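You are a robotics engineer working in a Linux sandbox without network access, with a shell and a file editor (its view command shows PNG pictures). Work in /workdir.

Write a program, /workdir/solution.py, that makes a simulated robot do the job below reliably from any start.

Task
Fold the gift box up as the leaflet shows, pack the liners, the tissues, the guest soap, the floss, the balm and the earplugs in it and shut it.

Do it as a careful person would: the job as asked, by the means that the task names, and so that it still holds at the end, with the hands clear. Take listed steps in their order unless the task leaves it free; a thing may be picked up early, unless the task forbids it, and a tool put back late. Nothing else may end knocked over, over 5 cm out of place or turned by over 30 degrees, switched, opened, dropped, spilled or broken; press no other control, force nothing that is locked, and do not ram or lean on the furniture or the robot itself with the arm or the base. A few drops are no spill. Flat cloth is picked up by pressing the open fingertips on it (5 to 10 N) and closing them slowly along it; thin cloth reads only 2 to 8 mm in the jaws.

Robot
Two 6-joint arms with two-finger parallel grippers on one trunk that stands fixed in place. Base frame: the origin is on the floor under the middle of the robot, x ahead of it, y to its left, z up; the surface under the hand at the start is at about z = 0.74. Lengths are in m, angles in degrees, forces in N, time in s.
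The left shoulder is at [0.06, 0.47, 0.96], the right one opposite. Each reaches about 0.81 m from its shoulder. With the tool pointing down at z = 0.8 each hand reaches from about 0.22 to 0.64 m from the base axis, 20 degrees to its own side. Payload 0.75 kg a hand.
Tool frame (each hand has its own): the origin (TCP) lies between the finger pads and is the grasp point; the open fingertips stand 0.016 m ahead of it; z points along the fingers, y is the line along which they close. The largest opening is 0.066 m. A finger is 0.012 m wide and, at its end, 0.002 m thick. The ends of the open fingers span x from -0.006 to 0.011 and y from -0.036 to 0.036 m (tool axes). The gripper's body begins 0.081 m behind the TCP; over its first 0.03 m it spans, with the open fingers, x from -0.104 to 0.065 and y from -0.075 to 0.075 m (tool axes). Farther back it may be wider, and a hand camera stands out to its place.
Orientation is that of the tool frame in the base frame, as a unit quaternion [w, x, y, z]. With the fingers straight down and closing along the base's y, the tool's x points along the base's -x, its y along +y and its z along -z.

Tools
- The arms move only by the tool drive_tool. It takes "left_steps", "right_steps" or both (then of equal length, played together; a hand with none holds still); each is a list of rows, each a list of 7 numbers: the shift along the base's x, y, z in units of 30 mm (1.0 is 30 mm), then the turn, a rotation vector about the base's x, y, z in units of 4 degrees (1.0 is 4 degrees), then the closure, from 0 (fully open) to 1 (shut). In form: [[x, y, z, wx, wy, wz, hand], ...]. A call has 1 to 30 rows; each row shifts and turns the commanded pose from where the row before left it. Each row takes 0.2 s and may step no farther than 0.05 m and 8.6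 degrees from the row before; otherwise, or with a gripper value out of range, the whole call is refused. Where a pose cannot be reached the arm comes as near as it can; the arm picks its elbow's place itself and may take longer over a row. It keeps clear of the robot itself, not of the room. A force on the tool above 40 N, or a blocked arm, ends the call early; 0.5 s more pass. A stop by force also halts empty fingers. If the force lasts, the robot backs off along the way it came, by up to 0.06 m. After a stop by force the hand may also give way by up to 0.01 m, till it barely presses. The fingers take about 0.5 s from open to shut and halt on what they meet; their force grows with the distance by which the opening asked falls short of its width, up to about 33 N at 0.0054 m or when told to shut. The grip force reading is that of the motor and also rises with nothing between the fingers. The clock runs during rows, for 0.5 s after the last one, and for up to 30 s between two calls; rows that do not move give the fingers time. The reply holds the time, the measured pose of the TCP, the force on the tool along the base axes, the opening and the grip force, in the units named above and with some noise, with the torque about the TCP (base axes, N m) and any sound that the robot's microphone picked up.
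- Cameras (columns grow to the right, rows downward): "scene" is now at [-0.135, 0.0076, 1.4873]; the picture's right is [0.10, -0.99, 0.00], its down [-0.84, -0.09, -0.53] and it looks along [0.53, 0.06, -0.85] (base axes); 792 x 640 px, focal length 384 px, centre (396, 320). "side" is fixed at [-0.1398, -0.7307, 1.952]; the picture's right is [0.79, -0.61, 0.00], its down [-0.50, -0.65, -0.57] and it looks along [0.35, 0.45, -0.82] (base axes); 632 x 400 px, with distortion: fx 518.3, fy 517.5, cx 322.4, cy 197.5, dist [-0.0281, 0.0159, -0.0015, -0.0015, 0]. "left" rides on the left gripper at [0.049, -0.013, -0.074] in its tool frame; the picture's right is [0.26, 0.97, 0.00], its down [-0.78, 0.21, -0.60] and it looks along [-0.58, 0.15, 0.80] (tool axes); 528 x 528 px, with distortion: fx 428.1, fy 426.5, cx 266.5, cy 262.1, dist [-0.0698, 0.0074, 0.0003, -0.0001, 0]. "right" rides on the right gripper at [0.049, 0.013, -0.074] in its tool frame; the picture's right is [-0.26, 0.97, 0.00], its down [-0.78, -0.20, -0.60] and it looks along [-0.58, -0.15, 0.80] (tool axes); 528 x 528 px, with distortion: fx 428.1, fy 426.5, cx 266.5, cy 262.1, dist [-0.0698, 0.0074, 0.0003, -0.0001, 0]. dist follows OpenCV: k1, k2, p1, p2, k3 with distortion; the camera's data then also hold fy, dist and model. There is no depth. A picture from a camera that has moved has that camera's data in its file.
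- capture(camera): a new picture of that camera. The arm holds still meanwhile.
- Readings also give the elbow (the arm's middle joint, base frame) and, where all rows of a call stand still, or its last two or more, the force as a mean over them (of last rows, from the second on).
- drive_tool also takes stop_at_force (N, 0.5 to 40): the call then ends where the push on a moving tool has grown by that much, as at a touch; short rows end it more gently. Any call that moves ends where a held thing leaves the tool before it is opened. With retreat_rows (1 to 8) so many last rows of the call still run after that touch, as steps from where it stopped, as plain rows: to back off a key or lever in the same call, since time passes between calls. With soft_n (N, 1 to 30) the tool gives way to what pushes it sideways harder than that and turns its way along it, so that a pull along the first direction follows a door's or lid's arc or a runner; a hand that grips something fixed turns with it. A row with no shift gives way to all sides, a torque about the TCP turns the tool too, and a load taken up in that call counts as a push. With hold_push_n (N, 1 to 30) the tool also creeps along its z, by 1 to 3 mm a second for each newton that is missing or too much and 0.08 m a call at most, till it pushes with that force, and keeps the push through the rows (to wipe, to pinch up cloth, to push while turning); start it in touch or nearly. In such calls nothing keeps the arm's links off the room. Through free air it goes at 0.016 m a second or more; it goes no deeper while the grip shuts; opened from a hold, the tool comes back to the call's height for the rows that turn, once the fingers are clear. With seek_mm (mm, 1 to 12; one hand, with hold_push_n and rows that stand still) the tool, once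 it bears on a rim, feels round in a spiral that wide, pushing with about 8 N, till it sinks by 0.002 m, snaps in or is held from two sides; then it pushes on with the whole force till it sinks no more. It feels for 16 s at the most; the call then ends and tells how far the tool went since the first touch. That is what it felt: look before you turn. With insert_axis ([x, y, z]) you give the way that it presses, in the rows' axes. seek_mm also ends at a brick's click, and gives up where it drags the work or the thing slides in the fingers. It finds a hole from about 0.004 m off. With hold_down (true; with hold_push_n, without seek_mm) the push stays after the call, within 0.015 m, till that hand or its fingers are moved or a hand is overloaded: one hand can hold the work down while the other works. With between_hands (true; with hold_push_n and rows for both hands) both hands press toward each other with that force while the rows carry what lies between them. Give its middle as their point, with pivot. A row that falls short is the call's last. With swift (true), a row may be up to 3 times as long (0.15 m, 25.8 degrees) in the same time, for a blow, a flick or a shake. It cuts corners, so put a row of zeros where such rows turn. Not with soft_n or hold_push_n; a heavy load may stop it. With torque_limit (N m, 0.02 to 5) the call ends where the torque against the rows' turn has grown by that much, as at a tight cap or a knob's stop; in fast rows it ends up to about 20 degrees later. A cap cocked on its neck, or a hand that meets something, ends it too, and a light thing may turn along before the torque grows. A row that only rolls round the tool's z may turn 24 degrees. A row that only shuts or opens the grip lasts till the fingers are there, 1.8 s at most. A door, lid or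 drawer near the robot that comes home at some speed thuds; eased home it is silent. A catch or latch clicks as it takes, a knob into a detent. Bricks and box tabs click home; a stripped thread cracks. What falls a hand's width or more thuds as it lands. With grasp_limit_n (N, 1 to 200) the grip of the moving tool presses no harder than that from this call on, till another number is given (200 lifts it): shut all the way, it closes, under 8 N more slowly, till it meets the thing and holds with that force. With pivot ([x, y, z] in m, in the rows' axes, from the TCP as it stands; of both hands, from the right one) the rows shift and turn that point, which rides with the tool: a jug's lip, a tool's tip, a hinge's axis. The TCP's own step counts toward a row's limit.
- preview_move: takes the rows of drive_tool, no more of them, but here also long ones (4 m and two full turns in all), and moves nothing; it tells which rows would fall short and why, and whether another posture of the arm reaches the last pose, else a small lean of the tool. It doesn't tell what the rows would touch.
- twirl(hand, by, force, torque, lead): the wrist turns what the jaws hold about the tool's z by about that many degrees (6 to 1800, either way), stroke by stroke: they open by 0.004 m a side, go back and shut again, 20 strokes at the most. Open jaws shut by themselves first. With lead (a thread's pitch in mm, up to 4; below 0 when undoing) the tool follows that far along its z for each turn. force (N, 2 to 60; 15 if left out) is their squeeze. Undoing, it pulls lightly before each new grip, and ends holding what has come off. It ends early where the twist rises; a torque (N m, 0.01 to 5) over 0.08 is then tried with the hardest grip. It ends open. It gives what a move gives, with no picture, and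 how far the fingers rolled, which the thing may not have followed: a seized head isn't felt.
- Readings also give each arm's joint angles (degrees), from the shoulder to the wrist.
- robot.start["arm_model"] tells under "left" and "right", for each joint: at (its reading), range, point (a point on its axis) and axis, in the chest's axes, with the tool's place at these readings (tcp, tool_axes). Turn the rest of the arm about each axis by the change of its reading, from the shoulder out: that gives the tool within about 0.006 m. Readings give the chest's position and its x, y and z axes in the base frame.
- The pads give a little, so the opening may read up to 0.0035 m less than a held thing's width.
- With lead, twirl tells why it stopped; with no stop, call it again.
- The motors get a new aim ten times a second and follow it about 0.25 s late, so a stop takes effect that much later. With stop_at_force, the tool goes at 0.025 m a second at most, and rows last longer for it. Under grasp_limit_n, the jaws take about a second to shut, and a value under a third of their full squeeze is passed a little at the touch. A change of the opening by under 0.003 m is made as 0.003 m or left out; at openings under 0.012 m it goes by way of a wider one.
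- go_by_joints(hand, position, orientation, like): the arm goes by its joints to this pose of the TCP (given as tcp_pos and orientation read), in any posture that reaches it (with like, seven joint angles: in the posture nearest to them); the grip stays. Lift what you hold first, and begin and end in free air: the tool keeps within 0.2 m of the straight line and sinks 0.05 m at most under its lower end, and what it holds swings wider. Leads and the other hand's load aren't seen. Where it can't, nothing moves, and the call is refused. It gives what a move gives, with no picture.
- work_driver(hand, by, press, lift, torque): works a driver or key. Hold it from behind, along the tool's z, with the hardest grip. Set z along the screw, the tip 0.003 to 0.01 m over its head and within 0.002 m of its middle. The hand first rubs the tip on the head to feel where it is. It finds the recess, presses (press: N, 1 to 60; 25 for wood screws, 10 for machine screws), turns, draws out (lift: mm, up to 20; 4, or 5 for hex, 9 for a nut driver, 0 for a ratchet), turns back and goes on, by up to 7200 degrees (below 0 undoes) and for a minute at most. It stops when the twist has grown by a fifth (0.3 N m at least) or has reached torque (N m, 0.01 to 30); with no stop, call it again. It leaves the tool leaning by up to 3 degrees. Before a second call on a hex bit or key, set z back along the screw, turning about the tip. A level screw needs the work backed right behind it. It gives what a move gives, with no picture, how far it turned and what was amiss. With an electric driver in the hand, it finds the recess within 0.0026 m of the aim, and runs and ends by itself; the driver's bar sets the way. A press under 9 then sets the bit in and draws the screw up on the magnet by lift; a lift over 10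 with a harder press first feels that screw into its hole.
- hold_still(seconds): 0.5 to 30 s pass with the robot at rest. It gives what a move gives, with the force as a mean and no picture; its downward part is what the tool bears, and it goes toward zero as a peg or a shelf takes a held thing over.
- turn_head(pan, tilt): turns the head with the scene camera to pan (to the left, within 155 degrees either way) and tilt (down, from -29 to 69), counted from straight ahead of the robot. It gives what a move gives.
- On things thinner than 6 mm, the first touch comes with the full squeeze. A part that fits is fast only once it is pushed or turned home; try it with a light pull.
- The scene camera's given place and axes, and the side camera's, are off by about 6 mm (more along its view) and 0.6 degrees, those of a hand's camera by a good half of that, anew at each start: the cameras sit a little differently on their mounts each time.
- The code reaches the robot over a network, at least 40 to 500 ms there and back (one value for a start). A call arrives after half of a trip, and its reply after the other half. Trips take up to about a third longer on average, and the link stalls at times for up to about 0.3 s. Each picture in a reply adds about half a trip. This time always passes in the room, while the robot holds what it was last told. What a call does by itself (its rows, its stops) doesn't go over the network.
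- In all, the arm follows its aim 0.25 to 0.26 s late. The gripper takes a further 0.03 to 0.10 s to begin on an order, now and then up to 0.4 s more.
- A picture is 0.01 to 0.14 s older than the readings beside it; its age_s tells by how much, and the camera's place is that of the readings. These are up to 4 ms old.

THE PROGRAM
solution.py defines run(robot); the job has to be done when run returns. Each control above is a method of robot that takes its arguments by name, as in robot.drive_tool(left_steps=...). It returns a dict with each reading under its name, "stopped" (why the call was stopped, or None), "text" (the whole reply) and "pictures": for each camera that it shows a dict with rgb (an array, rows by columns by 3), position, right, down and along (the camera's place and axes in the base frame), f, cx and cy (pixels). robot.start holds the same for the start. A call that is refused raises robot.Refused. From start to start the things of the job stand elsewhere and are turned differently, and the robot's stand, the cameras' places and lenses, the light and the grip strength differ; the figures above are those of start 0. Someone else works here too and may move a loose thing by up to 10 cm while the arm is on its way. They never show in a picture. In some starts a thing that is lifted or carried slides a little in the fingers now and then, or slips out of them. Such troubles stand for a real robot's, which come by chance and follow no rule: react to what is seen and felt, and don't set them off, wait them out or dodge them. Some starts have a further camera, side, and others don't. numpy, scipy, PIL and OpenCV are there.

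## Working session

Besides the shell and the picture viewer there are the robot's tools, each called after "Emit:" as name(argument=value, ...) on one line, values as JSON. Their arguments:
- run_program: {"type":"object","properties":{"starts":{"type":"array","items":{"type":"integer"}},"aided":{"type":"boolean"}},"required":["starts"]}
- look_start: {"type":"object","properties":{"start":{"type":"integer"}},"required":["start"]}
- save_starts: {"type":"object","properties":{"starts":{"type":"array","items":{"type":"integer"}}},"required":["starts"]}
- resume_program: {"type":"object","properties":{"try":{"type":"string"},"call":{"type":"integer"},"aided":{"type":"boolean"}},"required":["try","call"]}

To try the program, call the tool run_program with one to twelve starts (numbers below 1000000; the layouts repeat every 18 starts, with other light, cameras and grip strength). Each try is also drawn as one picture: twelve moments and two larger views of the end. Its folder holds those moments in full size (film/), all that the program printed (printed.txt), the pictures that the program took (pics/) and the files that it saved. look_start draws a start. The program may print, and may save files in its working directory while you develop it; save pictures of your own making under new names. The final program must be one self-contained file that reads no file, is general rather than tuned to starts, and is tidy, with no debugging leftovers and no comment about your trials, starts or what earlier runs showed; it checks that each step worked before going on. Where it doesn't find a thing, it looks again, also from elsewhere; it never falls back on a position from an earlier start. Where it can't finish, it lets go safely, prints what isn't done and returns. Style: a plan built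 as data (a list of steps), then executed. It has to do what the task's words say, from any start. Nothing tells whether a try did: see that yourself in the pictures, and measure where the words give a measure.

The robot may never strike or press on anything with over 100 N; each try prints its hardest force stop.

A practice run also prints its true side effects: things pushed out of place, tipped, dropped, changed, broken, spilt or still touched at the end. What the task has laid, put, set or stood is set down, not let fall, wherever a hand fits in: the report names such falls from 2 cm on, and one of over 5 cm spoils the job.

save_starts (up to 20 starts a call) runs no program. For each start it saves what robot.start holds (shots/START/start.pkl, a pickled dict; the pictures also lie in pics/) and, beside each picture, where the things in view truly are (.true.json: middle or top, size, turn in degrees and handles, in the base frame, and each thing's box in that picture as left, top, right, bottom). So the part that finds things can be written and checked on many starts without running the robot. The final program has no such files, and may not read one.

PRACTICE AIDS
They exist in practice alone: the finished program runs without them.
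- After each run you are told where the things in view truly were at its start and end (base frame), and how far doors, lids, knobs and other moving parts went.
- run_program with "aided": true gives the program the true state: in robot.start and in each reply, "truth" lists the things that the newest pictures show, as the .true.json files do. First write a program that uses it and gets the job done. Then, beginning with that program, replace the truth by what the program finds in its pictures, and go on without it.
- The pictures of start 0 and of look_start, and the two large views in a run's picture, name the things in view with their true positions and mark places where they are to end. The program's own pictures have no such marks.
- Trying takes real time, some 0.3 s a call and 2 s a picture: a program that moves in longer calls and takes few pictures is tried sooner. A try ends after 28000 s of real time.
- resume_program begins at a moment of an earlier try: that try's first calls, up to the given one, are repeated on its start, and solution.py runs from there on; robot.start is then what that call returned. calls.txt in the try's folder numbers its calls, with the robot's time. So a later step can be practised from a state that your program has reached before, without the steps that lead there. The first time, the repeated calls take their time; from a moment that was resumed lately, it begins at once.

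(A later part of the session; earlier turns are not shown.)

```bash
cd /workdir && wc -l src/*.py && cat src/i_plan.py && cat src/x_dev.py && cat exp.py
```

```text
   111 src/a_geometry.py
   255 src/b_arms.py
   137 src/c_box.py
   220 src/d_sight.py
   211 src/dd_fit.py
   105 src/e_hands.py
   267 src/f_ways.py
   121 src/g_goods.py
   459 src/h_job.py
    57 src/i_plan.py
   166 src/x_dev.py
  2109 total


# ----------------------------------------------------------------- the plan

Step = namedtuple('Step', 'words action arguments done needs', defaults=[()])


def folded(name, low, high=115):
    return lambda job: low <= job.box.folds[name] <= high


def is_shut(job):
    return all(folded(*crease)(job) for crease in (('back', 84, 96), ('lid', 85, 98), ('wing+', 70), ('wing-', 70)))


def make_plan():
    ends = ((1, 'far'), (-1, 'near'))
    plan = [Step('find the box and the tray', Job.survey, (), lambda job: job.box is not None)]
    for (s, end), action in zip(ends, (Job.pry_side, Job.raise_side)):
        lift = Step(f'lift the {end} side off the table', action, (), folded('side' + SIGN[s], 6))
        plan += [lift, Step(f'fold the {end} side up', Job.fold_side, (s,), folded('side' + SIGN[s], 78), [lift])]
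    plan += [Step(f'fold the {end} {wall} ear in', Job.fold_ear, (wall, s), folded(f'{wall} ear' + SIGN[s], 80, 125))
             for wall in ('back', 'front') for s, end in ends]
    curl = Step('fold the wall top over', Job.curl_top, (), folded('rim', 35, 125))
    plan += [Step('bend the front wall up', Job.raise_front, (), folded('front', 17)), curl,
             Step('press the inner wall down till its tabs click', Job.lock_front, (), lambda job: job.locked, [curl]),
             Step('bend the back wall up', Job.raise_back, (), lambda job: job.box.slope > 22)]
    plan += [Step(f'fold the {end} wing in', Job.fold_wing, (s,), folded('wing' + SIGN[s], 86.5)) for s, end in ends]
    plan += [Step('fold the flap in', Job.fold_flap, (), folded('flap', 62))]
    packing = [Step(f'pack the {name}', Job.pack, (name,), lambda job, name=name: name in job.packed) for name in GOODS]
    return plan + packing + [Step('shut the lid', Job.shut, (), is_shut, packing)]


def carry_out(job, step):
    """Works at a step till it is seen to be done, first making good what it needs. Tells whether it is done."""
    for attempt in range(TRIES):
        if step.done(job):
            return True
        if not all(carry_out(job, need) for need in step.needs):
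            return False
        job.attempt = attempt
        try:
            step.action(job, *step.arguments)
        except (Trouble, job.robot.Refused) as trouble:
            print(f'{step.words}: {trouble}')
            if not job.recover():
                return False
    return step.done(job)


def run(robot):
    job, plan = Job(robot), make_plan()
    for number, step in enumerate(plan):
        if not carry_out(job, step):
            print('Not done: ' + '; '.join(left.words for left in plan[number:]))
            return
    print('The box is folded, packed and shut.')

# ---- development harness
import pickle, os, time, sys
np.set_printoptions(precision=1, suppress=True, linewidth=200)
_log = None
def log(*a):
    global _log
    _log = _log or open('log.txt', 'w')
    _log.write(' '.join(map(str, a)) + '\n'); _log.flush()

class Counting:
    def __init__(self, robot, n=0):
        self.robot, self.n, self.start, self.Refused, self.truth = robot, n, robot.start, robot.Refused, None
    def __getattr__(self, name):
        def call(**k):
            r = getattr(self.robot, name)(**k); self.n += 1
            if 'truth' in r: self.truth = r['truth']
            odd = [l for l in r.get('text', '').splitlines() if not re.match(r'(clock|left|right|chest|head pan|stops so far)', l)]
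            big = ['%s%s' % (k[0], np.round(r[k + '_wrist_force']).astype(int)) for k in ('left', 'right') if np.linalg.norm(r.get(k + '_wrist_force', 0)) > 33]
            if big and name == 'drive_tool': log('   F#%d' % self.n, *big)
            if odd and name != 'capture': log('   #%d %s:' % (self.n, name), ' | '.join(odd)[:300])
            return r
        return call

def unplain(o):
    if isinstance(o, tuple) and len(o) and isinstance(o[0], str) and o[0] == 'Pose': return Pose(o[1], o[2])
    if isinstance(o, tuple) and len(o) and isinstance(o[0], str) and o[0] == 'Box': return Box(unplain(o[1]), o[2])
    if isinstance(o, tuple) and len(o) and isinstance(o[0], str) and o[0] == 'Aim': return Aim(unplain(o[1]), o[2], o[3])
    if isinstance(o, dict): return {k: unplain(v) for k, v in o.items()}
    return o

SHORT = {'front wall': 'front', 'wall top': 'rim', 'inner wall': 'inner', 'back wall': 'back', 'lid': 'lid', 'lid flap': 'flap'}
for _w, _s in (('left', '+'), ('right', '-')):
    SHORT.update({_w + ' side': 'side' + _s, _w + ' front ear': 'front ear' + _s, _w + ' back ear': 'back ear' + _s, _w + ' lid wing': 'wing' + _s})

def tip(arm, finger=0):
    return arm.pose([FINGERTIP[0], finger * arm.gap / 2, FINGERTIP[2]])

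def box_from_truth(T, box):
    folds = {SHORT[n[9:]]: t['now'] for n, t in T.items() if 'now' in t}
    new = box.changed(folds); b = T.get('gift box')
    if b:
        pts = [(SHORT[n[9:]], np.array(t['centre'])) for n, t in T.items() if 'now' in t]
        fr = Box(Pose(), new.folds).frames()
        def mid(n): o = PANELS[n][3]; return fr[n]((o.min(0) + o.max(0)) / 2)
        pts = [(mid(n), c) for n, c in pts if n in ('front', 'back', 'lid', 'flap', 'side+', 'side-', 'rim')] + [(np.zeros(3), np.array(b['centre']))] * 2
        y0 = wrap(b['yaw'] + 180)
        x = least_squares(lambda v: np.r_[np.concatenate([(on_table(*v)(m) - c)[:2] / MM for m, c in pts]), v[2] - y0], [*b['centre'][:2], y0], loss='soft_l1').x
        new.pose = on_table(*x)
    return new, folds

def good_from_truth(t):
    return Pose((*t['centre'][:2], t['foot_top_z'][0]), rot_z(t['yaw'] - (0 if t['name'] == 'floss' else 90)))

def clearance(a, b):
    A, B = hand_points(a), hand_points(b)
    C = np.vstack([A, B]); C2 = C[(C[:, 1] > -.25) & (C[:, 1] < .05)]
    return round(cKDTree(A).query(B, distance_upper_bound=.1)[0].clip(0, .1).min() / MM), round(deck_clearance(C) / MM), round((.54 + .577 * (C2[:, 2] - TABLE) - C2[:, 0]).min(initial=.1) / MM)

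def plain(o):
    if isinstance(o, Pose): return ('Pose', o.p, o.R)
    if isinstance(o, Aim): return ('Aim', plain(o.pose), o.gap, o.push)
    if isinstance(o, Box): return ('Box', plain(o.pose), o.folds)
    if isinstance(o, dict): return {k: plain(v) for k, v in o.items()}
    return o

def show_folds(f): return ' '.join('%s %.0f' % (k.replace('front ear', 'fe').replace('back ear', 'be'), v) for k, v in f.items() if abs(v) > 0.5)

class Watching:
    """Logs clearances, stops and records pictures."""
    check = True
    def move(self, ways, **o):
        if self.check:
            n = max(len(w) for w in ways.values()); cs = []; prev = None
            for i in range(n):
                g = lambda arm: aim_of(ways[arm][min(i, len(ways[arm]) - 1)]) if arm in ways else arm.aim
                now = (g(self.left), g(self.right)); prev = prev or (self.left.aim, self.right.aim)
                k = int(max(a.pose.gap(b.pose)[0] for a, b in zip(prev, now)) / .05) + 1
                cs.append(np.min([clearance(*[a.toward(b, (m + 1) / k) for a, b in zip(prev, now)]) for m in range(k)], 0)); prev = now
            cs = np.array(cs)
            if cs.min() < 12: log('   CLOSE hands/deck', cs.min(0), 'at', cs.argmin(0), 'of', n, 'in', self.where())
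            for arm, w in ways.items():
                bad = [i for i, a in enumerate(w) if not arm.reaches(aim_of(a).pose)]
                if bad: log('   UNREACHABLE', arm.name, bad, 'of', len(w), 'in', self.where())
        self.body.move(ways, **o)
    def where(self):
        import traceback
        return '/'.join(f.name for f in traceback.extract_stack()[-6:-2] if f.name not in ('run', 'carry_out', '<module>', 'dev_run'))

class DevJob(Watching, Job):
    check = False
    offset = Pose()
    def __init__(self, robot):
        Job.__init__(self, Counting(robot)); self.T = {}; self.shots = []
    def picture(self, arm=None):
        p = Job.picture(self, arm); self.T.update({t['name']: t for t in self.robot.truth or []}); self.shots.append(p); return p
    def record(self, kind, pictures, **more):
        pics = [dict(png=cv2.imencode('.png', p.rgb.astype(np.uint8))[1].tobytes(), pose=plain(p.pose), arm=p.arm and p.arm.name, focal=p.focal, grey=p.grey, centre=p.centre, dist=p.dist) for p in pictures]
        goods = {n: (self.offset @ good_from_truth(self.T[n])) for n in GOODS if n in self.T}
        pickle.dump(dict(kind=kind, pics=pics, goods=plain(goods), T=dict(self.T), tray=plain(self.tray), hands={a.name: plain(Aim(a.pose, a.gap)) for a in (self.left, self.right)}, **plain(more)), open('see_%03d.pkl' % self.robot.n, 'wb'))
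    def survey(self):
        Job.survey(self)
        if self.T:
            true, _ = box_from_truth(self.T, self.box); self.offset = self.box.pose @ true.pose.inverse()
            log('surveyed', self.box.pose.p[:2] / MM, round(yaw_of(self.box.pose), 1), 'off', (self.box.pose.p - true.pose.p)[:2] / MM, round(yaw_of(self.offset), 1), 'tray', self.tray.p[:2] / MM, round(yaw_of(self.tray)), '\n  ', self.left.errors, '\n  ', self.right.errors, 'scene', to_vector(self.scene_error.R), self.scene_error.p / MM)
        self.record('survey', self.shots[-1:], true=self.box)
    def truth_now(self):
        true, folds = box_from_truth(self.T, self.box); true.pose = self.offset @ true.pose
        return true, folds
    def see(self, expected=None):
        self.T = {}; self.shots = []; Job.see(self, expected)
    def make_out(self, pictures, expected):
        prior = self.box; t = time.process_time(); fit = Job.make_out(self, pictures, expected); t = time.process_time() - t
        b = fit.box; true, fresh = box_from_truth(self.T, b); true.pose = self.offset @ true.pose if 'gift box' in self.T else b.pose
        for p in pictures: p.pose = p.believed
        self.record('box', pictures, prior=prior, expected=expected, true=true, fresh=list(fresh), fit=b, locked=self.locked)
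        short = lambda n: n.replace('front ear', 'fe').replace('back ear', 'be')
        miss = (b.pose.p - true.pose.p)[:2] / MM
        log('  see #%d t%.0f q%.2f%s' % (self.robot.n, self.body.reply['clock'], fit.share, ' %.0fs' % t * (t > 2.5)), '%.0f,%.0f,%.0f' % (*b.pose.p[:2] / MM, yaw_of(b.pose)), ('OFF%s' % miss) * int(np.abs(miss).max() > 2.5),
            *['%s %.0f%s' % (short(n), v, '(%.0f!)' % fresh[n] if n in fresh and abs(fresh[n] - v) > 3.5 else '') for n, v in b.folds.items()
              if (n in expected and len(expected) < 8) or abs(v - prior.folds[n]) > 4 or abs(fresh.get(n, v) - v) > 5])
        return fit
    def find_goods(self, wanted):
        self.shots = []
        try: Job.find_goods(self, wanted)
        finally:
            self.record('goods', self.shots[-2:], true=self.box, found=self.goods)
            bad = ['%s%s' % (n, np.round((p.p - (self.offset @ good_from_truth(self.T[n])).p)[:2] / MM)) for n, p in self.goods.items() if n in self.T and p.gap(self.offset @ good_from_truth(self.T[n]))[0] > .005]
            log('  goods #%d t%.0f in %d' % (self.robot.n, self.body.reply['clock'], len(self.packed)), *['MISSING ' + n for n in GOODS if n not in self.goods], *bad,
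                *([np.round(self.box.pose.inverse()(self.goods[wanted].p)[:2] / MM)] if wanted in self.packed and wanted in self.goods else []))
    def moved_since(self, name):
        motion = Job.moved_since(self, name); self.record('hover', self.shots[-1:], name=name, true=self.box)
        if not motion: log('  NOT AT HOVER', name)
        return motion
    def note(self, tag, cams=(None,), only=(), arms='lr'):
        L, R = self.left, self.right; self.T = {}
        for c in cams: self.picture(c)
        b, f = self.truth_now()
        I = lambda v: np.round(v).astype(int)
        log('    ', tag, '#%d' % self.robot.n, *['%s e%s F%s g%.0f/%.0f' % (a.name[0], I((a.pose.p - a.aim.pose.p) / MM), I(a.force), a.gap / MM, a.aim.gap / MM) for a in (L, R) if a.name[0] in arms], '|', I((b.pose.p - self.box.pose.p)[:2] / MM), round(yaw_of(b.pose) - yaw_of(self.box.pose)), show_folds({n: v for n, v in f.items() if not only or n in only}), '\n')
        return b
    def save(self, name):
        S = dict(n=self.robot.n, arms={k: dict(a.__dict__) for k, a in self.body.arms.items()}, job={k: getattr(self, k) for k in ('box', 'tray', 'scene_error', 'goods', 'locked', 'offset', 'greys', 'packed')})
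        pickle.dump(plain(S), open('%s.state' % name, 'wb'))

def resume(robot, path, kind=DevJob):
    S = unplain(pickle.load(open('/workdir/runs/' + path + '.state', 'rb')))
    j = kind(robot); j.robot.n = S['n']; j.__dict__.update(S['job'])
    for k, a in j.body.arms.items(): a.__dict__.update(S['arms'][k])
    return j

def dev_run(job, first=0, last=99):
    global print
    print = log
    for i, step in list(enumerate(make_plan()))[first:last]:
        log('== %d %s (#%d)' % (i, step.words, job.robot.n)); job.save('s%02d' % i)
        if not carry_out(job, step._replace(action=getattr(type(job), step.action.__name__))): log(' GAVE UP'); job.save('end'); return
    job.save('s%02d' % (i + 1)); log('END #%d' % job.robot.n)

def revive(robot, run, state, see):
    """State from a step's start, brought up to date with the robot as it stands."""
    j = resume(robot, run + '/' + state); j.body.take(robot.start); j.robot.n = see
    j.box = unplain(pickle.load(open('/workdir/runs/%s/see_%03d.pkl' % (run, see), 'rb'))['fit'])
    for a in j.body.arms.values(): a.sure = False; a.told = a.forward(a.joints); j.body.start_afresh(a); a.aim.gap = OPENING
    j.lift(j.left, j.right)
    return j
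class Probe(DevJob):
    def brief(self, tag, only, arm, extra=''):
        self.T = {}; self.picture(); b, f = self.truth_now(); I = lambda v: np.round(v).astype(int)
        log('    ~%s #%d e%s F%s g%.0f' % (tag, self.robot.n, I((arm.pose.p - arm.aim.pose.p) / MM), I(arm.force), arm.gap / MM), I((b.pose.p - self.box.pose.p)[:2] / MM), round(yaw_of(b.pose) - yaw_of(self.box.pose)),
            show_folds({n: v for n, v in f.items() if n in only}), extra)
    def move(self, ways, **o):
        where = self.where()
        if where.endswith('fold_wing/against'):
            for a, b in ((0, 9), (9, 27), (27, 99)):
                DevJob.move(self, {arm: way[a:b] for arm, way in ways.items()}, **o)
                if b < 99: self.brief('sq%d' % b, ('back', 'lid', 'wing+', 'wing-'), self.right)
            return
        DevJob.move(self, ways, **o)
        n = max(map(len, ways.values()))
        if where.endswith('fold_wing') and n > 20: self.brief('roll', ('back', 'lid', 'wing+', 'wing-'), self.right)
        if where.endswith('lock_front') and n > 20 or where.endswith('lock_front/work/against'):
            self.brief('lock', ('front', 'rim', 'inner', 'front ear+', 'front ear-', 'side+', 'side-'), self.left)
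        if where.endswith('squeeze_walls') and 'grasp_limit_n' in o: log('    g%.1f' % (self.left.gap / MM))
        if where.endswith('shut') and self.right in ways: log('    e%.0f' % (np.linalg.norm(self.right.pose.p - self.right.aim.pose.p) / MM))

def run(robot): dev_run(Probe(robot))
```

```bash
cd /workdir && cat src/h_job.py
```

```text
# ------------------------------------------------------------------ the job

CLEAR = TABLE + 0.11        # a TCP this high passes over the walls
BRISK = {'step': 0.042, 'swing': 8.0}
TRIES = 3
LOCKED = {'front': 89.5, 'rim': 81, 'inner': 98, 'front ear+': 89.6, 'front ear-': 89.6}


class Job:
    """What is known of the things on the table, and the work on them."""

    def __init__(self, robot):
        self.body = Body(robot)
        self.robot, self.left, self.right = robot, self.body.left, self.body.right
        self.box = self.tray = None
        self.scene_error = Pose()       # the scene camera's true pose in its given frame
        self.greys = {}                 # each camera's colour cast
        self.goods = {}                 # where they were just seen
        self.packed = set()
        self.taken_at = None            # the grip on the good that is being carried
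        self.locked = False
        self.attempt = 0                # how often the step in hand has been tried before

    # ---- looking

    def picture(self, arm=None):
        """A picture of a hand's camera, or else of the scene camera, with the camera's true pose."""
        name = arm.name if arm else 'scene'
        picture = Picture(self.robot.capture(camera=name)['pictures'][name], self.greys.get(name, (1, 1, 1)))
        if arm:
            picture.arm, picture.joints = arm, arm.refined(arm.joints, picture.given @ arm.drawn_mount.inverse())
        picture.pose = picture.believed = arm.true_pose(picture.joints) @ arm.mount() if arm else picture.given @ self.scene_error
        return picture

    def look_round(self, search, least, thing):
        """Turns the head till a search finds its thing. Gives the thing's pose and the picture."""
        for pan, tilt in ((-5, 55), (-25, 55), (15, 50)):
            self.body.take(self.robot.turn_head(pan=pan, tilt=tilt))
            picture = self.picture()
            pose, match = search(picture)
            if match > least:
                return pose, picture
        raise Trouble(f'the {thing} is not to be seen')

    def survey(self):
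        """Finds the flat box, and learns from views of it how the arms and the cameras truly stand."""
        arms, views, fingers = [self.right, self.left], [], {}
        parks = {arm: Pose((0.33, 0.42 * arm.side, 1.02), DOWN) for arm in arms}
        for arm in arms:
            self.body.send_to(arm, parks[arm])
        blank = first = self.look_round(search_blank, 0.6, 'flat box')[0]
        for arm in arms:
            own = []
            for aim in itertools.islice(survey_aims(arm, blank, own), 14):
                self.move({arm: arm.way_to(aim, TABLE) + [aim] * 2})
                picture = self.picture(arm)
                matches, miss = match_flat(picture, blank, (60, 45, 30, 20, 12, 6, 3, 2)[4 * (len(own) > 1):])
                if miss < 0.4:
                    own.append(picture)
                    views.append((picture, matches))
                    blank = calibrate(arms, views, blank, fingers)
            self.move({arm: arm.way_to(Aim(parks[arm], OPENING), CLEAR)})
            if len(own) < 5:
                raise Trouble(f'the {arm.name} camera does not make out the box')
            fingers[arm] = (own[0], match_fingers(arm, own))
            self.greys[arm.name] = np.median([picture.table_colour(blank) for picture in own], 0)
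        blank = calibrate(arms, views, blank, fingers)
        last, scene = self.look_round(search_blank, 0.6, 'flat box')
        if max(np.divide(first.gap(last), (0.009, 4))) > 1 or match_flat(scene, blank, (9, 6, 3, 2))[1] > 0.5:
            raise Trouble('the box was moved')
        self.scene_error, self.greys['scene'] = scene.given.inverse() @ scene.pose, scene.table_colour(blank)
        self.tray = self.look_round(search_tray, 0.45, 'tray')[0]
        self.box = Box(blank)

    def see(self, expected=None):
        """Lifts the hands off and looks at the box from its front and its back, if need be again from farther off.
        expected has, for each crease that was worked on, its least, likeliest and greatest angle."""
        self.lift(self.left, self.right)
        self.goods, open_lid = {}, 15 < self.box.folds['back'] < 75
        for swing, distance in ((0, 0.36), (15, 0.45)):
            ways = {}
            for arm, heading in ((self.left, -68 - swing), (self.right, 112 - swing)):
                target = self.box.pose([0, -0.12, 0.05] if open_lid and arm is self.right else [0, 0.01, 0.02])
                ways[arm] = arm.way_to(viewing_aim(arm, target, heading, distance), self.height(arm))
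            self.move({arm: way + way[-1:] for arm, way in ways.items()}, **BRISK)
            pictures = [self.picture(), self.picture(self.left), self.picture(self.right)]
            fit = self.make_out(pictures, expected or {})
            if fit.share > 0.7:
                self.box = fit.box
                return self.follow_tray(pictures[0])
        raise Trouble('the box is not to be made out')

    def make_out(self, pictures, expected):
        return make_out(self.box, pictures, expected, LOCKED if self.locked else ())

    def follow_tray(self, picture):
        tray, match = search_tray(picture)
        if match > 0.55 and (tray.gap(self.tray)[0] > 0.012 or abs(wrap(yaw_of(tray) - yaw_of(self.tray), 180)) > 7):
            self.tray = tray

    def find_goods(self, wanted):
        """Finds the goods, wherever they have got to, looking from further places till the wanted one shows."""
        arm = self.left
        for target, heading in ((self.tray.p, -25), (self.box.pose.p, -60), ((self.tray.p + self.box.pose.p) / 2, -40)):
            aim = viewing_aim(arm, target, heading, 0.36, 15)
            self.move({arm: arm.way_to(aim, CLEAR) + [aim]}, **BRISK)
            pictures = [self.picture(), self.picture(arm)]
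            found = {name: find_good(good, pictures) for name, good in GOODS.items()}
            fit = fit_box(self.box, pictures[:1], {})
            if fit.share < 0.65:
                self.see()
            elif fit.box.pose.gap(self.box.pose)[0] > 2 * MM or fit.box.pose.gap(self.box.pose)[1] > 1:
                self.box = Box(fit.box.pose, self.box.folds)
            self.follow_tray(pictures[0])
            self.goods = {name: pose for name, (pose, match) in found.items() if match > 0.42}
            self.packed = self.packed - set(self.goods) | {name for name, pose in self.goods.items() if lies_inside(self.box, pose)}
            if wanted in self.goods:
                return
        raise Trouble(f'the {wanted} is not to be seen')

    def moved_since(self, name):
        """From close by: the slight motion that takes a good from where it was seen to where it lies."""
        seen = self.goods[name]
        pose, match = find_good(GOODS[name], [self.picture(self.left)], seen.p)
        twist = 0 if name == 'balm' else wrap(yaw_of(pose) - yaw_of(seen), 90 if name == 'floss' else 180)
        if match > 0.55 and seen.gap(pose)[0] < 0.012 and abs(twist) < 15:
            return about(seen.p, UP, twist).shifted(pose.p - seen.p)
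        return None

    # ---- moving

    def move(self, ways, **options):
        self.body.move(ways, **options)

    def other(self, arm):
        return self.left if arm is self.right else self.right

    def height(self, arm):
        """How high a TCP has to be to pass over the box. Only the right hand goes beyond its back wall."""
        points = self.box.raised_points()
        if arm is self.left:
            points = points[points[:, 1] > self.box.pose.p[1] - 0.11]
        return max(CLEAR, points[:, 2].max(initial=0) + 0.045)

    def lift(self, *arms):
        """Takes hands straight up, clear of the box, and makes sure where they are told to be."""
        ways = {}
        for arm in arms:
            aim = arm.aim.pushing((0, 0, 0))
            if aim.pose.p[2] < self.height(arm) - 0.005:
                ways[arm] = [(aim.shifted(UP * 0.01), 0.005), aim.shifted(UP * max(0.011, self.height(arm) - aim.pose.p[2]))]
        if ways:
            self.move(ways)
        for arm in arms:
            if not arm.sure:
                with contextlib.suppress(self.robot.Refused):
                    self.body.send_to(arm, arm.forward(arm.joints).shifted(UP * 0.015))

    def aside(self, arm):
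        self.move({arm: arm.way_to(Aim(Pose((0.33, self.box.pose.p[1] + 0.44 * arm.side, TABLE + 0.2), DOWN), 0.04), self.height(arm))}, **BRISK)

    def press(self, arm, aim, force, height=CLEAR):
        self.move({arm: arm.way_to(aim, height) + [(aim.shifted(UP * 0.01), 0.02), (aim, 0.004), aim.shifted(-UP * MM).pushing(-UP * force)]}, **BRISK)

    def hold(self, arm, spots, way, boxes=(), force=18):
        """Presses the box down at one of the spots, out of the way that the other hand will go."""
        card = np.vstack([box.raised_points() for box in (self.box, *boxes)])
        self.press(arm, holding_aim(arm, [(self.box.pose([x * MM, y * MM, CARD]), gap * MM) for x, y, gap in spots], way, card), force)

    def pinch(self, arm, grip, force=0.0):
        """Closes the fingers on a wall and bears down on it."""
        shut = grip.opened(0)
        self.move({arm: arm.way_to(grip, self.height(arm)) + [(grip, 0.015)] + [shut] * 4 + [shut.pushing(-UP * force)]}, grasp_limit_n=200, **BRISK)

    def unpinch(self, arm, gap=0.032):
        aim = arm.aim.pushing((0, 0, 0))
        self.move({arm: [aim] + [aim.opened(gap)] * 3 + [aim.opened(gap).shifted(UP * 0.05)]})

    def against(self, worker, way, **options):
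        """Moves one hand while the other, which holds the box, pushes against it."""
        holder = self.other(worker)
        rest = holder.aim.pushing(holder.aim.push * UP)
        counter = [rest.pushing(rest.push - 0.7 * aim_of(leg).push * [1, 1, 0]) for leg in way]
        self.move({worker: way, holder: counter}, **options)

    def approach(self, arm, way, height=None):
        self.move({arm: arm.way_to(aim_of(way[0]), height or self.height(arm))}, **BRISK)

    def work(self, arm, way, height=CLEAR, **options):
        self.approach(arm, way, height)
        self.against(arm, way, **options)

    def bring(self, x, y, yaw=0, upright=0):
        """Slides the box over the table to where the next fold is within reach, unless it is there.
        Taking it by a side also straightens that side, which is done for each that leans at less than upright."""
        goal = on_table(x, y, yaw)
        for attempt in range(TRIES + 2):
            distance, angle = self.box.pose.gap(goal)
            standing = {s: self.box.folds['side' + SIGN[s]] - 2 * s for s in SIGN if self.box.folds['side' + SIGN[s]] > 60}
            leaning = attempt < 2 and min(standing.values(), default=90) < upright
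            if distance < 0.011 + 0.002 * attempt and angle < 4 + attempt and not leaning:
                return
            if attempt > TRIES:
                raise Trouble('the box does not slide')
            if standing:
                self.carry(goal, min(standing, key=standing.get))
            else:
                self.drag(goal)
            self.see()

    def drag(self, goal):
        """Turns and slides the flat box with a fingertip on each end."""
        ways = {}
        for arm, along in ((self.left, 0.15), (self.right, -0.17)):
            spot = rot_z(np.clip(-yaw_of(self.box.pose) / 2, -25, 25)) @ [0, along, CARD]
            start, end = self.box.pose(spot), goal(spot)
            R = reaching_axes(arm, max(start, end, key=lambda point: np.linalg.norm(point - arm.shoulder)), 6)
            self.press(arm, fingertip_at(start, R), 8)
            heading = unit(end - start)
            force = 12 - 4 * heading @ unit((start - arm.shoulder) * [1, 1, 0])     # an arm that draws in bears down less
            ways[arm] = [fingertip_at(self.box.pose.toward(goal, share)(spot) - UP * MM, R, push=min(60 * share, 7) * heading - force * UP)
                         for share in (0.05, 0.1, 0.4, 0.7, 1.0, 1.0)]
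        self.move(ways, step=0.01)
        self.box = Box(goal, self.box.folds)

    def carry(self, goal, s):
        """Slides the box by one of its sides."""
        arm = self.right
        self.aside(self.left)
        self.pinch(arm, side_grip(self.box, arm, s, 0, -10))
        self.move({arm: [Aim(goal @ self.box.pose.inverse() @ arm.aim.pose, 0, unit(goal.p - self.box.pose.p))] * 2}, step=0.012)
        self.unpinch(arm)
        self.box = Box(goal, self.box.folds)

    def beside_tray(self, room, nearest):
        """The y of a box that has so much room toward the tray."""
        return min(nearest, self.tray(block_points(TRAY_SIZE, 1))[:, 1].min() - room)

    # ---- folding

    def pry_side(self):
        self.bring(0.329, -0.23)
        arm, across = self.right, self.box.pose.R[:, 0]
        touch, flick = pry_ways(self.box, 12 + 2 * self.attempt)
        self.hold(self.left, [(-10, 62, 60), (-40, 102, 60)], touch + flick)
        self.work(arm, touch)
        for way in (flick[:2], flick):
            miss = across * (across @ (arm.pose.p - flick[0].pose.p))
            self.against(arm, [aim.shifted(miss) for aim in way])
        self.see({'side+': (0, 12, 40)})

    def fold_side(self, s):
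        self.bring(0.372 - 0.043 * s, -0.23)
        way = side_way(self.box, s)
        self.hold(self.left, [(-s * 40, 102, 60), (-s * 55, 158, 60)], way)
        self.work(self.right, way)
        self.see({'side' + SIGN[s]: (0, 88, 100), 'front ear' + SIGN[s]: (-30, -18, 5), 'back ear' + SIGN[s]: (-30, -18, 5)})

    def fold_ear(self, end, s):
        self.bring(0.372, -0.225)
        name = end + ' ear' + SIGN[s]
        fold = ear_way(self.box, self.right, end, s) if self.box.folds[name] < 58 else []
        squeeze = squeeze_way(self.box, end, s)
        self.hold(self.left, [(0, 55, 60), (-s * 30, 102, 60)] if end == 'back' else [(-s * 55, 158, 60), (-s * 72, 165, 35)], fold + squeeze)
        if fold:
            self.work(self.right, fold)
        self.work(self.right, squeeze, TABLE + 0.08, grasp_limit_n=15)
        self.see({name: (-25, 86, 125), 'side' + SIGN[s]: (55, 83, 97)})

    def tip_against(self, name, spots, grip, peak):
        """Bends a flat panel up by holding it down and tipping the rest of the box."""
        crease = Crease(self.box, name)
        up, down = tilt_ways(self.box, name, grip, peak)
        boxes = [Box(about(crease.origin, crease.axis, -angle) @ self.box.pose, {**self.box.folds, name: angle}) for angle in span(0, peak, 22)]
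        self.hold(self.left, spots, up, boxes)
        self.work(self.right, up, grasp_limit_n=200)
        self.lift(self.left)
        self.aside(self.left)
        self.move({self.right: down})
        self.see({name: (0, 0.45 * peak, 45), 'side+': (70, 86, 95)})

    def raise_side(self):
        self.bring(0.415, -0.23)
        self.tip_against('side-', [(-130, 45, 30), (-130, 100, 20)], side_grip(self.box, self.right, 1, -0.02, -10), 44)

    def raise_front(self):
        self.bring(0.372, -0.225)
        self.tip_against('front', [(0, 106, 24)], side_grip(self.box, self.right, 1, -0.01, -45), 64)

    def curl_top(self):
        way = curl_way(self.box)
        self.aside(self.left)
        self.approach(self.right, way)
        self.move({self.right: way})
        self.see({'front': (5, 20, 45), 'rim': (0, 56, 85)})

    def lock_front(self):
        self.bring(0.33, max(self.beside_tray(0.13, -0.137), -0.156), -10, upright=83)
        left, right, pose, heard = self.left, self.right, self.box.pose, self.body.clicks
        self.press(right, fingertip_at(pose([0, -0.045, CARD]), hand_axes(pose.R[:, 0], -pose.R[:, 1] * 28), gap=0.04), 14)
        lean, up, down = lock_ways(self.box)
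        self.work(left, lean, self.height(left))
        rest = right.aim.pushing(right.aim.push * UP)
        self.move({left: up + down, right: [rest] * len(up) + [rest.pushing(-UP * force) for force in (11, 7, 3)]}, grasp_limit_n=8)
        squeezed = self.squeeze_walls()
        self.move({left: [left.aim.opened(0.016)] * 4 + [left.aim.opened(0.03), left.aim.opened(0.03).shifted(UP * 0.07)]})
        if squeezed and self.body.clicks < heard + 2:
            self.press(left, fingertip_at(pose([0, 0.0695, 0.054]), hand_axes(pose.R[:, 0], -pose.R[:, 0] * 20)), 10, TABLE + 0.08)
        self.see({'front': (10, 90, 95), 'rim': (40, 82, 110), 'inner': (0, 97, 115), 'side+': (70, 90, 95), 'side-': (70, 90, 95)})
        self.locked = self.body.clicks > heard and self.box.folds['front'] > 83
        if self.locked:
            self.box = self.box.changed(LOCKED)

    def squeeze_walls(self):
        """Works the inner wall's tabs over the floor to their slots. The pads cling to the card, so it goes by stages.
        Tells whether the two walls have come together."""
        arm = self.left
        for stage in range(8):
            gap = arm.gap
            if stage:
                self.move({arm: [arm.aim.opened(gap + 0.003)] * 2 + [astride_aim(self.box, gap + 0.003)] * 2})
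            rolls = np.linspace(0, 8 if gap > 0.02 else 4, 5)
            self.move({arm: [astride_aim(self.box, max(gap - 0.003 * k, 0.009), roll).opened(0) for k, roll in enumerate(rolls)]}, grasp_limit_n=200)
            if arm.gap < 0.012 and gap - arm.gap < 0.002:
                break
        return arm.gap < 0.012

    def bring_for_lid(self):
        self.bring(0.397, self.beside_tray(0.113, -0.13))

    def raise_back(self):
        self.bring_for_lid()
        left, right = self.left, self.right
        tip, take, held, swing = raise_ways(self.box, side_grip(self.box, left, -1, -0.02, 30))
        self.move({left: left.way_to(aim_of(tip[0]), CLEAR) + tip, right: right.way_to(take[0], CLEAR)}, grasp_limit_n=200)
        self.take_card(take)
        self.move({left: held, right: swing})
        self.move({left: [left.aim.pushing(-UP * 8 - self.box.pose.R[:, 0] * 4)] * 2})
        self.unpinch(left)
        self.see({'back': (0, 30, 55), 'lid': (-5, 10, 30)})

    def take_card(self, way):
        self.move({self.right: way}, grasp_limit_n=200)
        if self.right.gap < 0.8 * MM:
            raise Trouble('the card is not between the fingers')

    def fold_wing(self, s):
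        self.bring_for_lid()
        name, slope = 'wing' + SIGN[s], np.clip(self.box.slope, 29, 36)
        standing = self.box.folds[name] > 58
        take, roll = ([], []) if standing else wing_ways(self.box, s, slope)
        enter, squeeze = wing_squeeze_ways(self.box if standing else self.box.sloped(slope).changed({name: 68}), s)
        self.hold(self.left, [(0, -20, 60), (0, 10, 60)], take + roll + enter + squeeze, force=20)
        if not standing:
            self.approach(self.right, take)
            self.take_card(take)
            self.move({self.right: roll})
        self.move({self.right: self.right.way_to(enter[0], self.height(self.right) if standing else TABLE) + enter}, **BRISK)
        self.against(self.right, squeeze)
        self.see({name: (0, 93, 112), 'back': (5, 26, 45), 'lid': (-5, 8, 25)})

    def fold_flap(self):
        self.bring_for_lid()
        take, swing = flap_ways(self.box)
        self.hold(self.left, [(0, 30, 60), (-55, 25, 30), (55, 25, 30)], take + swing, force=15)
        self.approach(self.right, take)
        self.take_card(take)
        self.move({self.right: swing})
        self.see({'flap': (-20, 70, 95), 'back': (0, 18, 40), 'lid': (-5, 6, 25)})

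    # ---- packing

    def pack(self, name):
        arm = self.left
        self.bring(0.325, self.beside_tray(0.1, -0.11))
        if name not in self.goods:
            self.aside(self.right)
            self.find_goods(name)
        if name in self.packed:
            return
        take, put = self.go_over(name)
        shut = take.opened(0)
        self.move({arm: [take.backed(0.05), take.backed(0.035), (take, 0.012), take] + [shut] * 6}, grasp_limit_n=18)
        self.taken_at = take
        self.check_grip(name)
        self.move({arm: [(shut.shifted(UP * 0.02), 0.01)] + arm.way_to(put.opened(0), TABLE + 0.095)})
        self.check_grip(name)
        self.set_down(put)
        self.find_goods(name)

    def go_over(self, name):
        """Brings the left hand over a good, following it if it is moved. Gives the aims that take it and set it down."""
        arm = self.left
        for _ in range(TRIES):
            others = [pose(block_points(GOODS[other].size)) for other, pose in self.goods.items() if other != name]
            limit = max(0.52, self.tray(block_points(TRAY_SIZE, 1))[:, 0].max() + 0.02)
            take, put = carrying_aims(arm, name, self.goods[name], free_place(self.box, name, others), np.vstack([self.box.raised_points(), *others]), limit)
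            hover = take.backed(0.06).opened(OPENING)
            self.move({arm: arm.way_to(hover, hover.pose.p[2] + 0.02) + [hover] * 2})
            motion = self.moved_since(name)
            if motion:
                return Aim(motion @ take.pose, take.gap), put
            self.find_goods(name)
        raise Trouble(f'the {name} does not show from close by')

    def check_grip(self, name):
        if self.left.gap < 0.012:
            raise Trouble(f'the {name} is not in the fingers')

    def set_down(self, aim):
        arm = self.left
        shut, loose = aim.opened(0), aim.opened(min(arm.gap + 0.008, OPENING))
        self.move({arm: [(shut.shifted(UP * 0.01), 0.015), (shut.pushing(-UP * 2), 0.005), shut.pushing(-UP * 2)]})
        self.taken_at = None
        self.move({arm: [loose] * 4 + [(loose.backed(0.03), 0.01), loose.backed(0.07)]}, grasp_limit_n=200)

    def shut(self):
        if self.goods:
            self.see()
        left, right, grip = self.left, self.right, front_grip(self.box)
        self.pinch(left, grip, 6)
        lift, pinch, lower, free = shut_ways(self.box)
        self.approach(right, lift)
        self.move({right: lift})
        self.move({right: pinch})
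        forward = self.box.pose.R[:, 1]
        self.move({left: [grip.opened(0)] + [grip] * 3 + [grip.shifted(UP * 0.04 + forward * 0.005), grip.shifted(UP * 0.08 + forward * 0.28)]})
        for way in (lower[:6], lower[6:9], lower[9:14], lower[14:]):
            self.move({right: way})
            if np.linalg.norm(right.pose.p - right.aim.pose.p) > 0.014:
                raise Trouble('the lid catches on the walls')
        self.move({right: free})
        self.see({'back': (10, 89, 95), 'lid': (0, 90, 98), 'flap': (30, 88, 100), 'wing+': (0, 90, 100), 'wing-': (0, 90, 100)})

    def let_go(self):
        """Sets a carried good down where it was taken, opens the hands and draws them back."""
        for arm in self.body.arms.values():
            self.body.start_afresh(arm)
        if self.taken_at and self.left.gap > 0.012:
            take, self.taken_at = self.taken_at, None
            self.move({self.left: self.left.way_to(take.opened(0), TABLE + 0.095)})
            self.set_down(take)
        self.taken_at = None
        for arm in self.body.arms.values():
            if self.box and arm.aim.pose.p[2] < self.height(arm):
                loose = arm.aim.opened(min(arm.gap + 0.02, OPENING))
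                self.move({arm: [loose] * 3 + [(loose.backed(0.05), 0.01)]}, grasp_limit_n=200)

    def recover(self):
        """After a mishap: lets go and looks at everything afresh. Tells whether the work can go on."""
        for _ in range(TRIES):
            with contextlib.suppress(Trouble, self.robot.Refused):
                self.let_go()
                if self.box:
                    self.see({name: (-20, angle, 125) for name, angle in self.box.folds.items()
                              if name != 'floor' and not (self.locked and name in LOCKED)})
                return True
        return False
```

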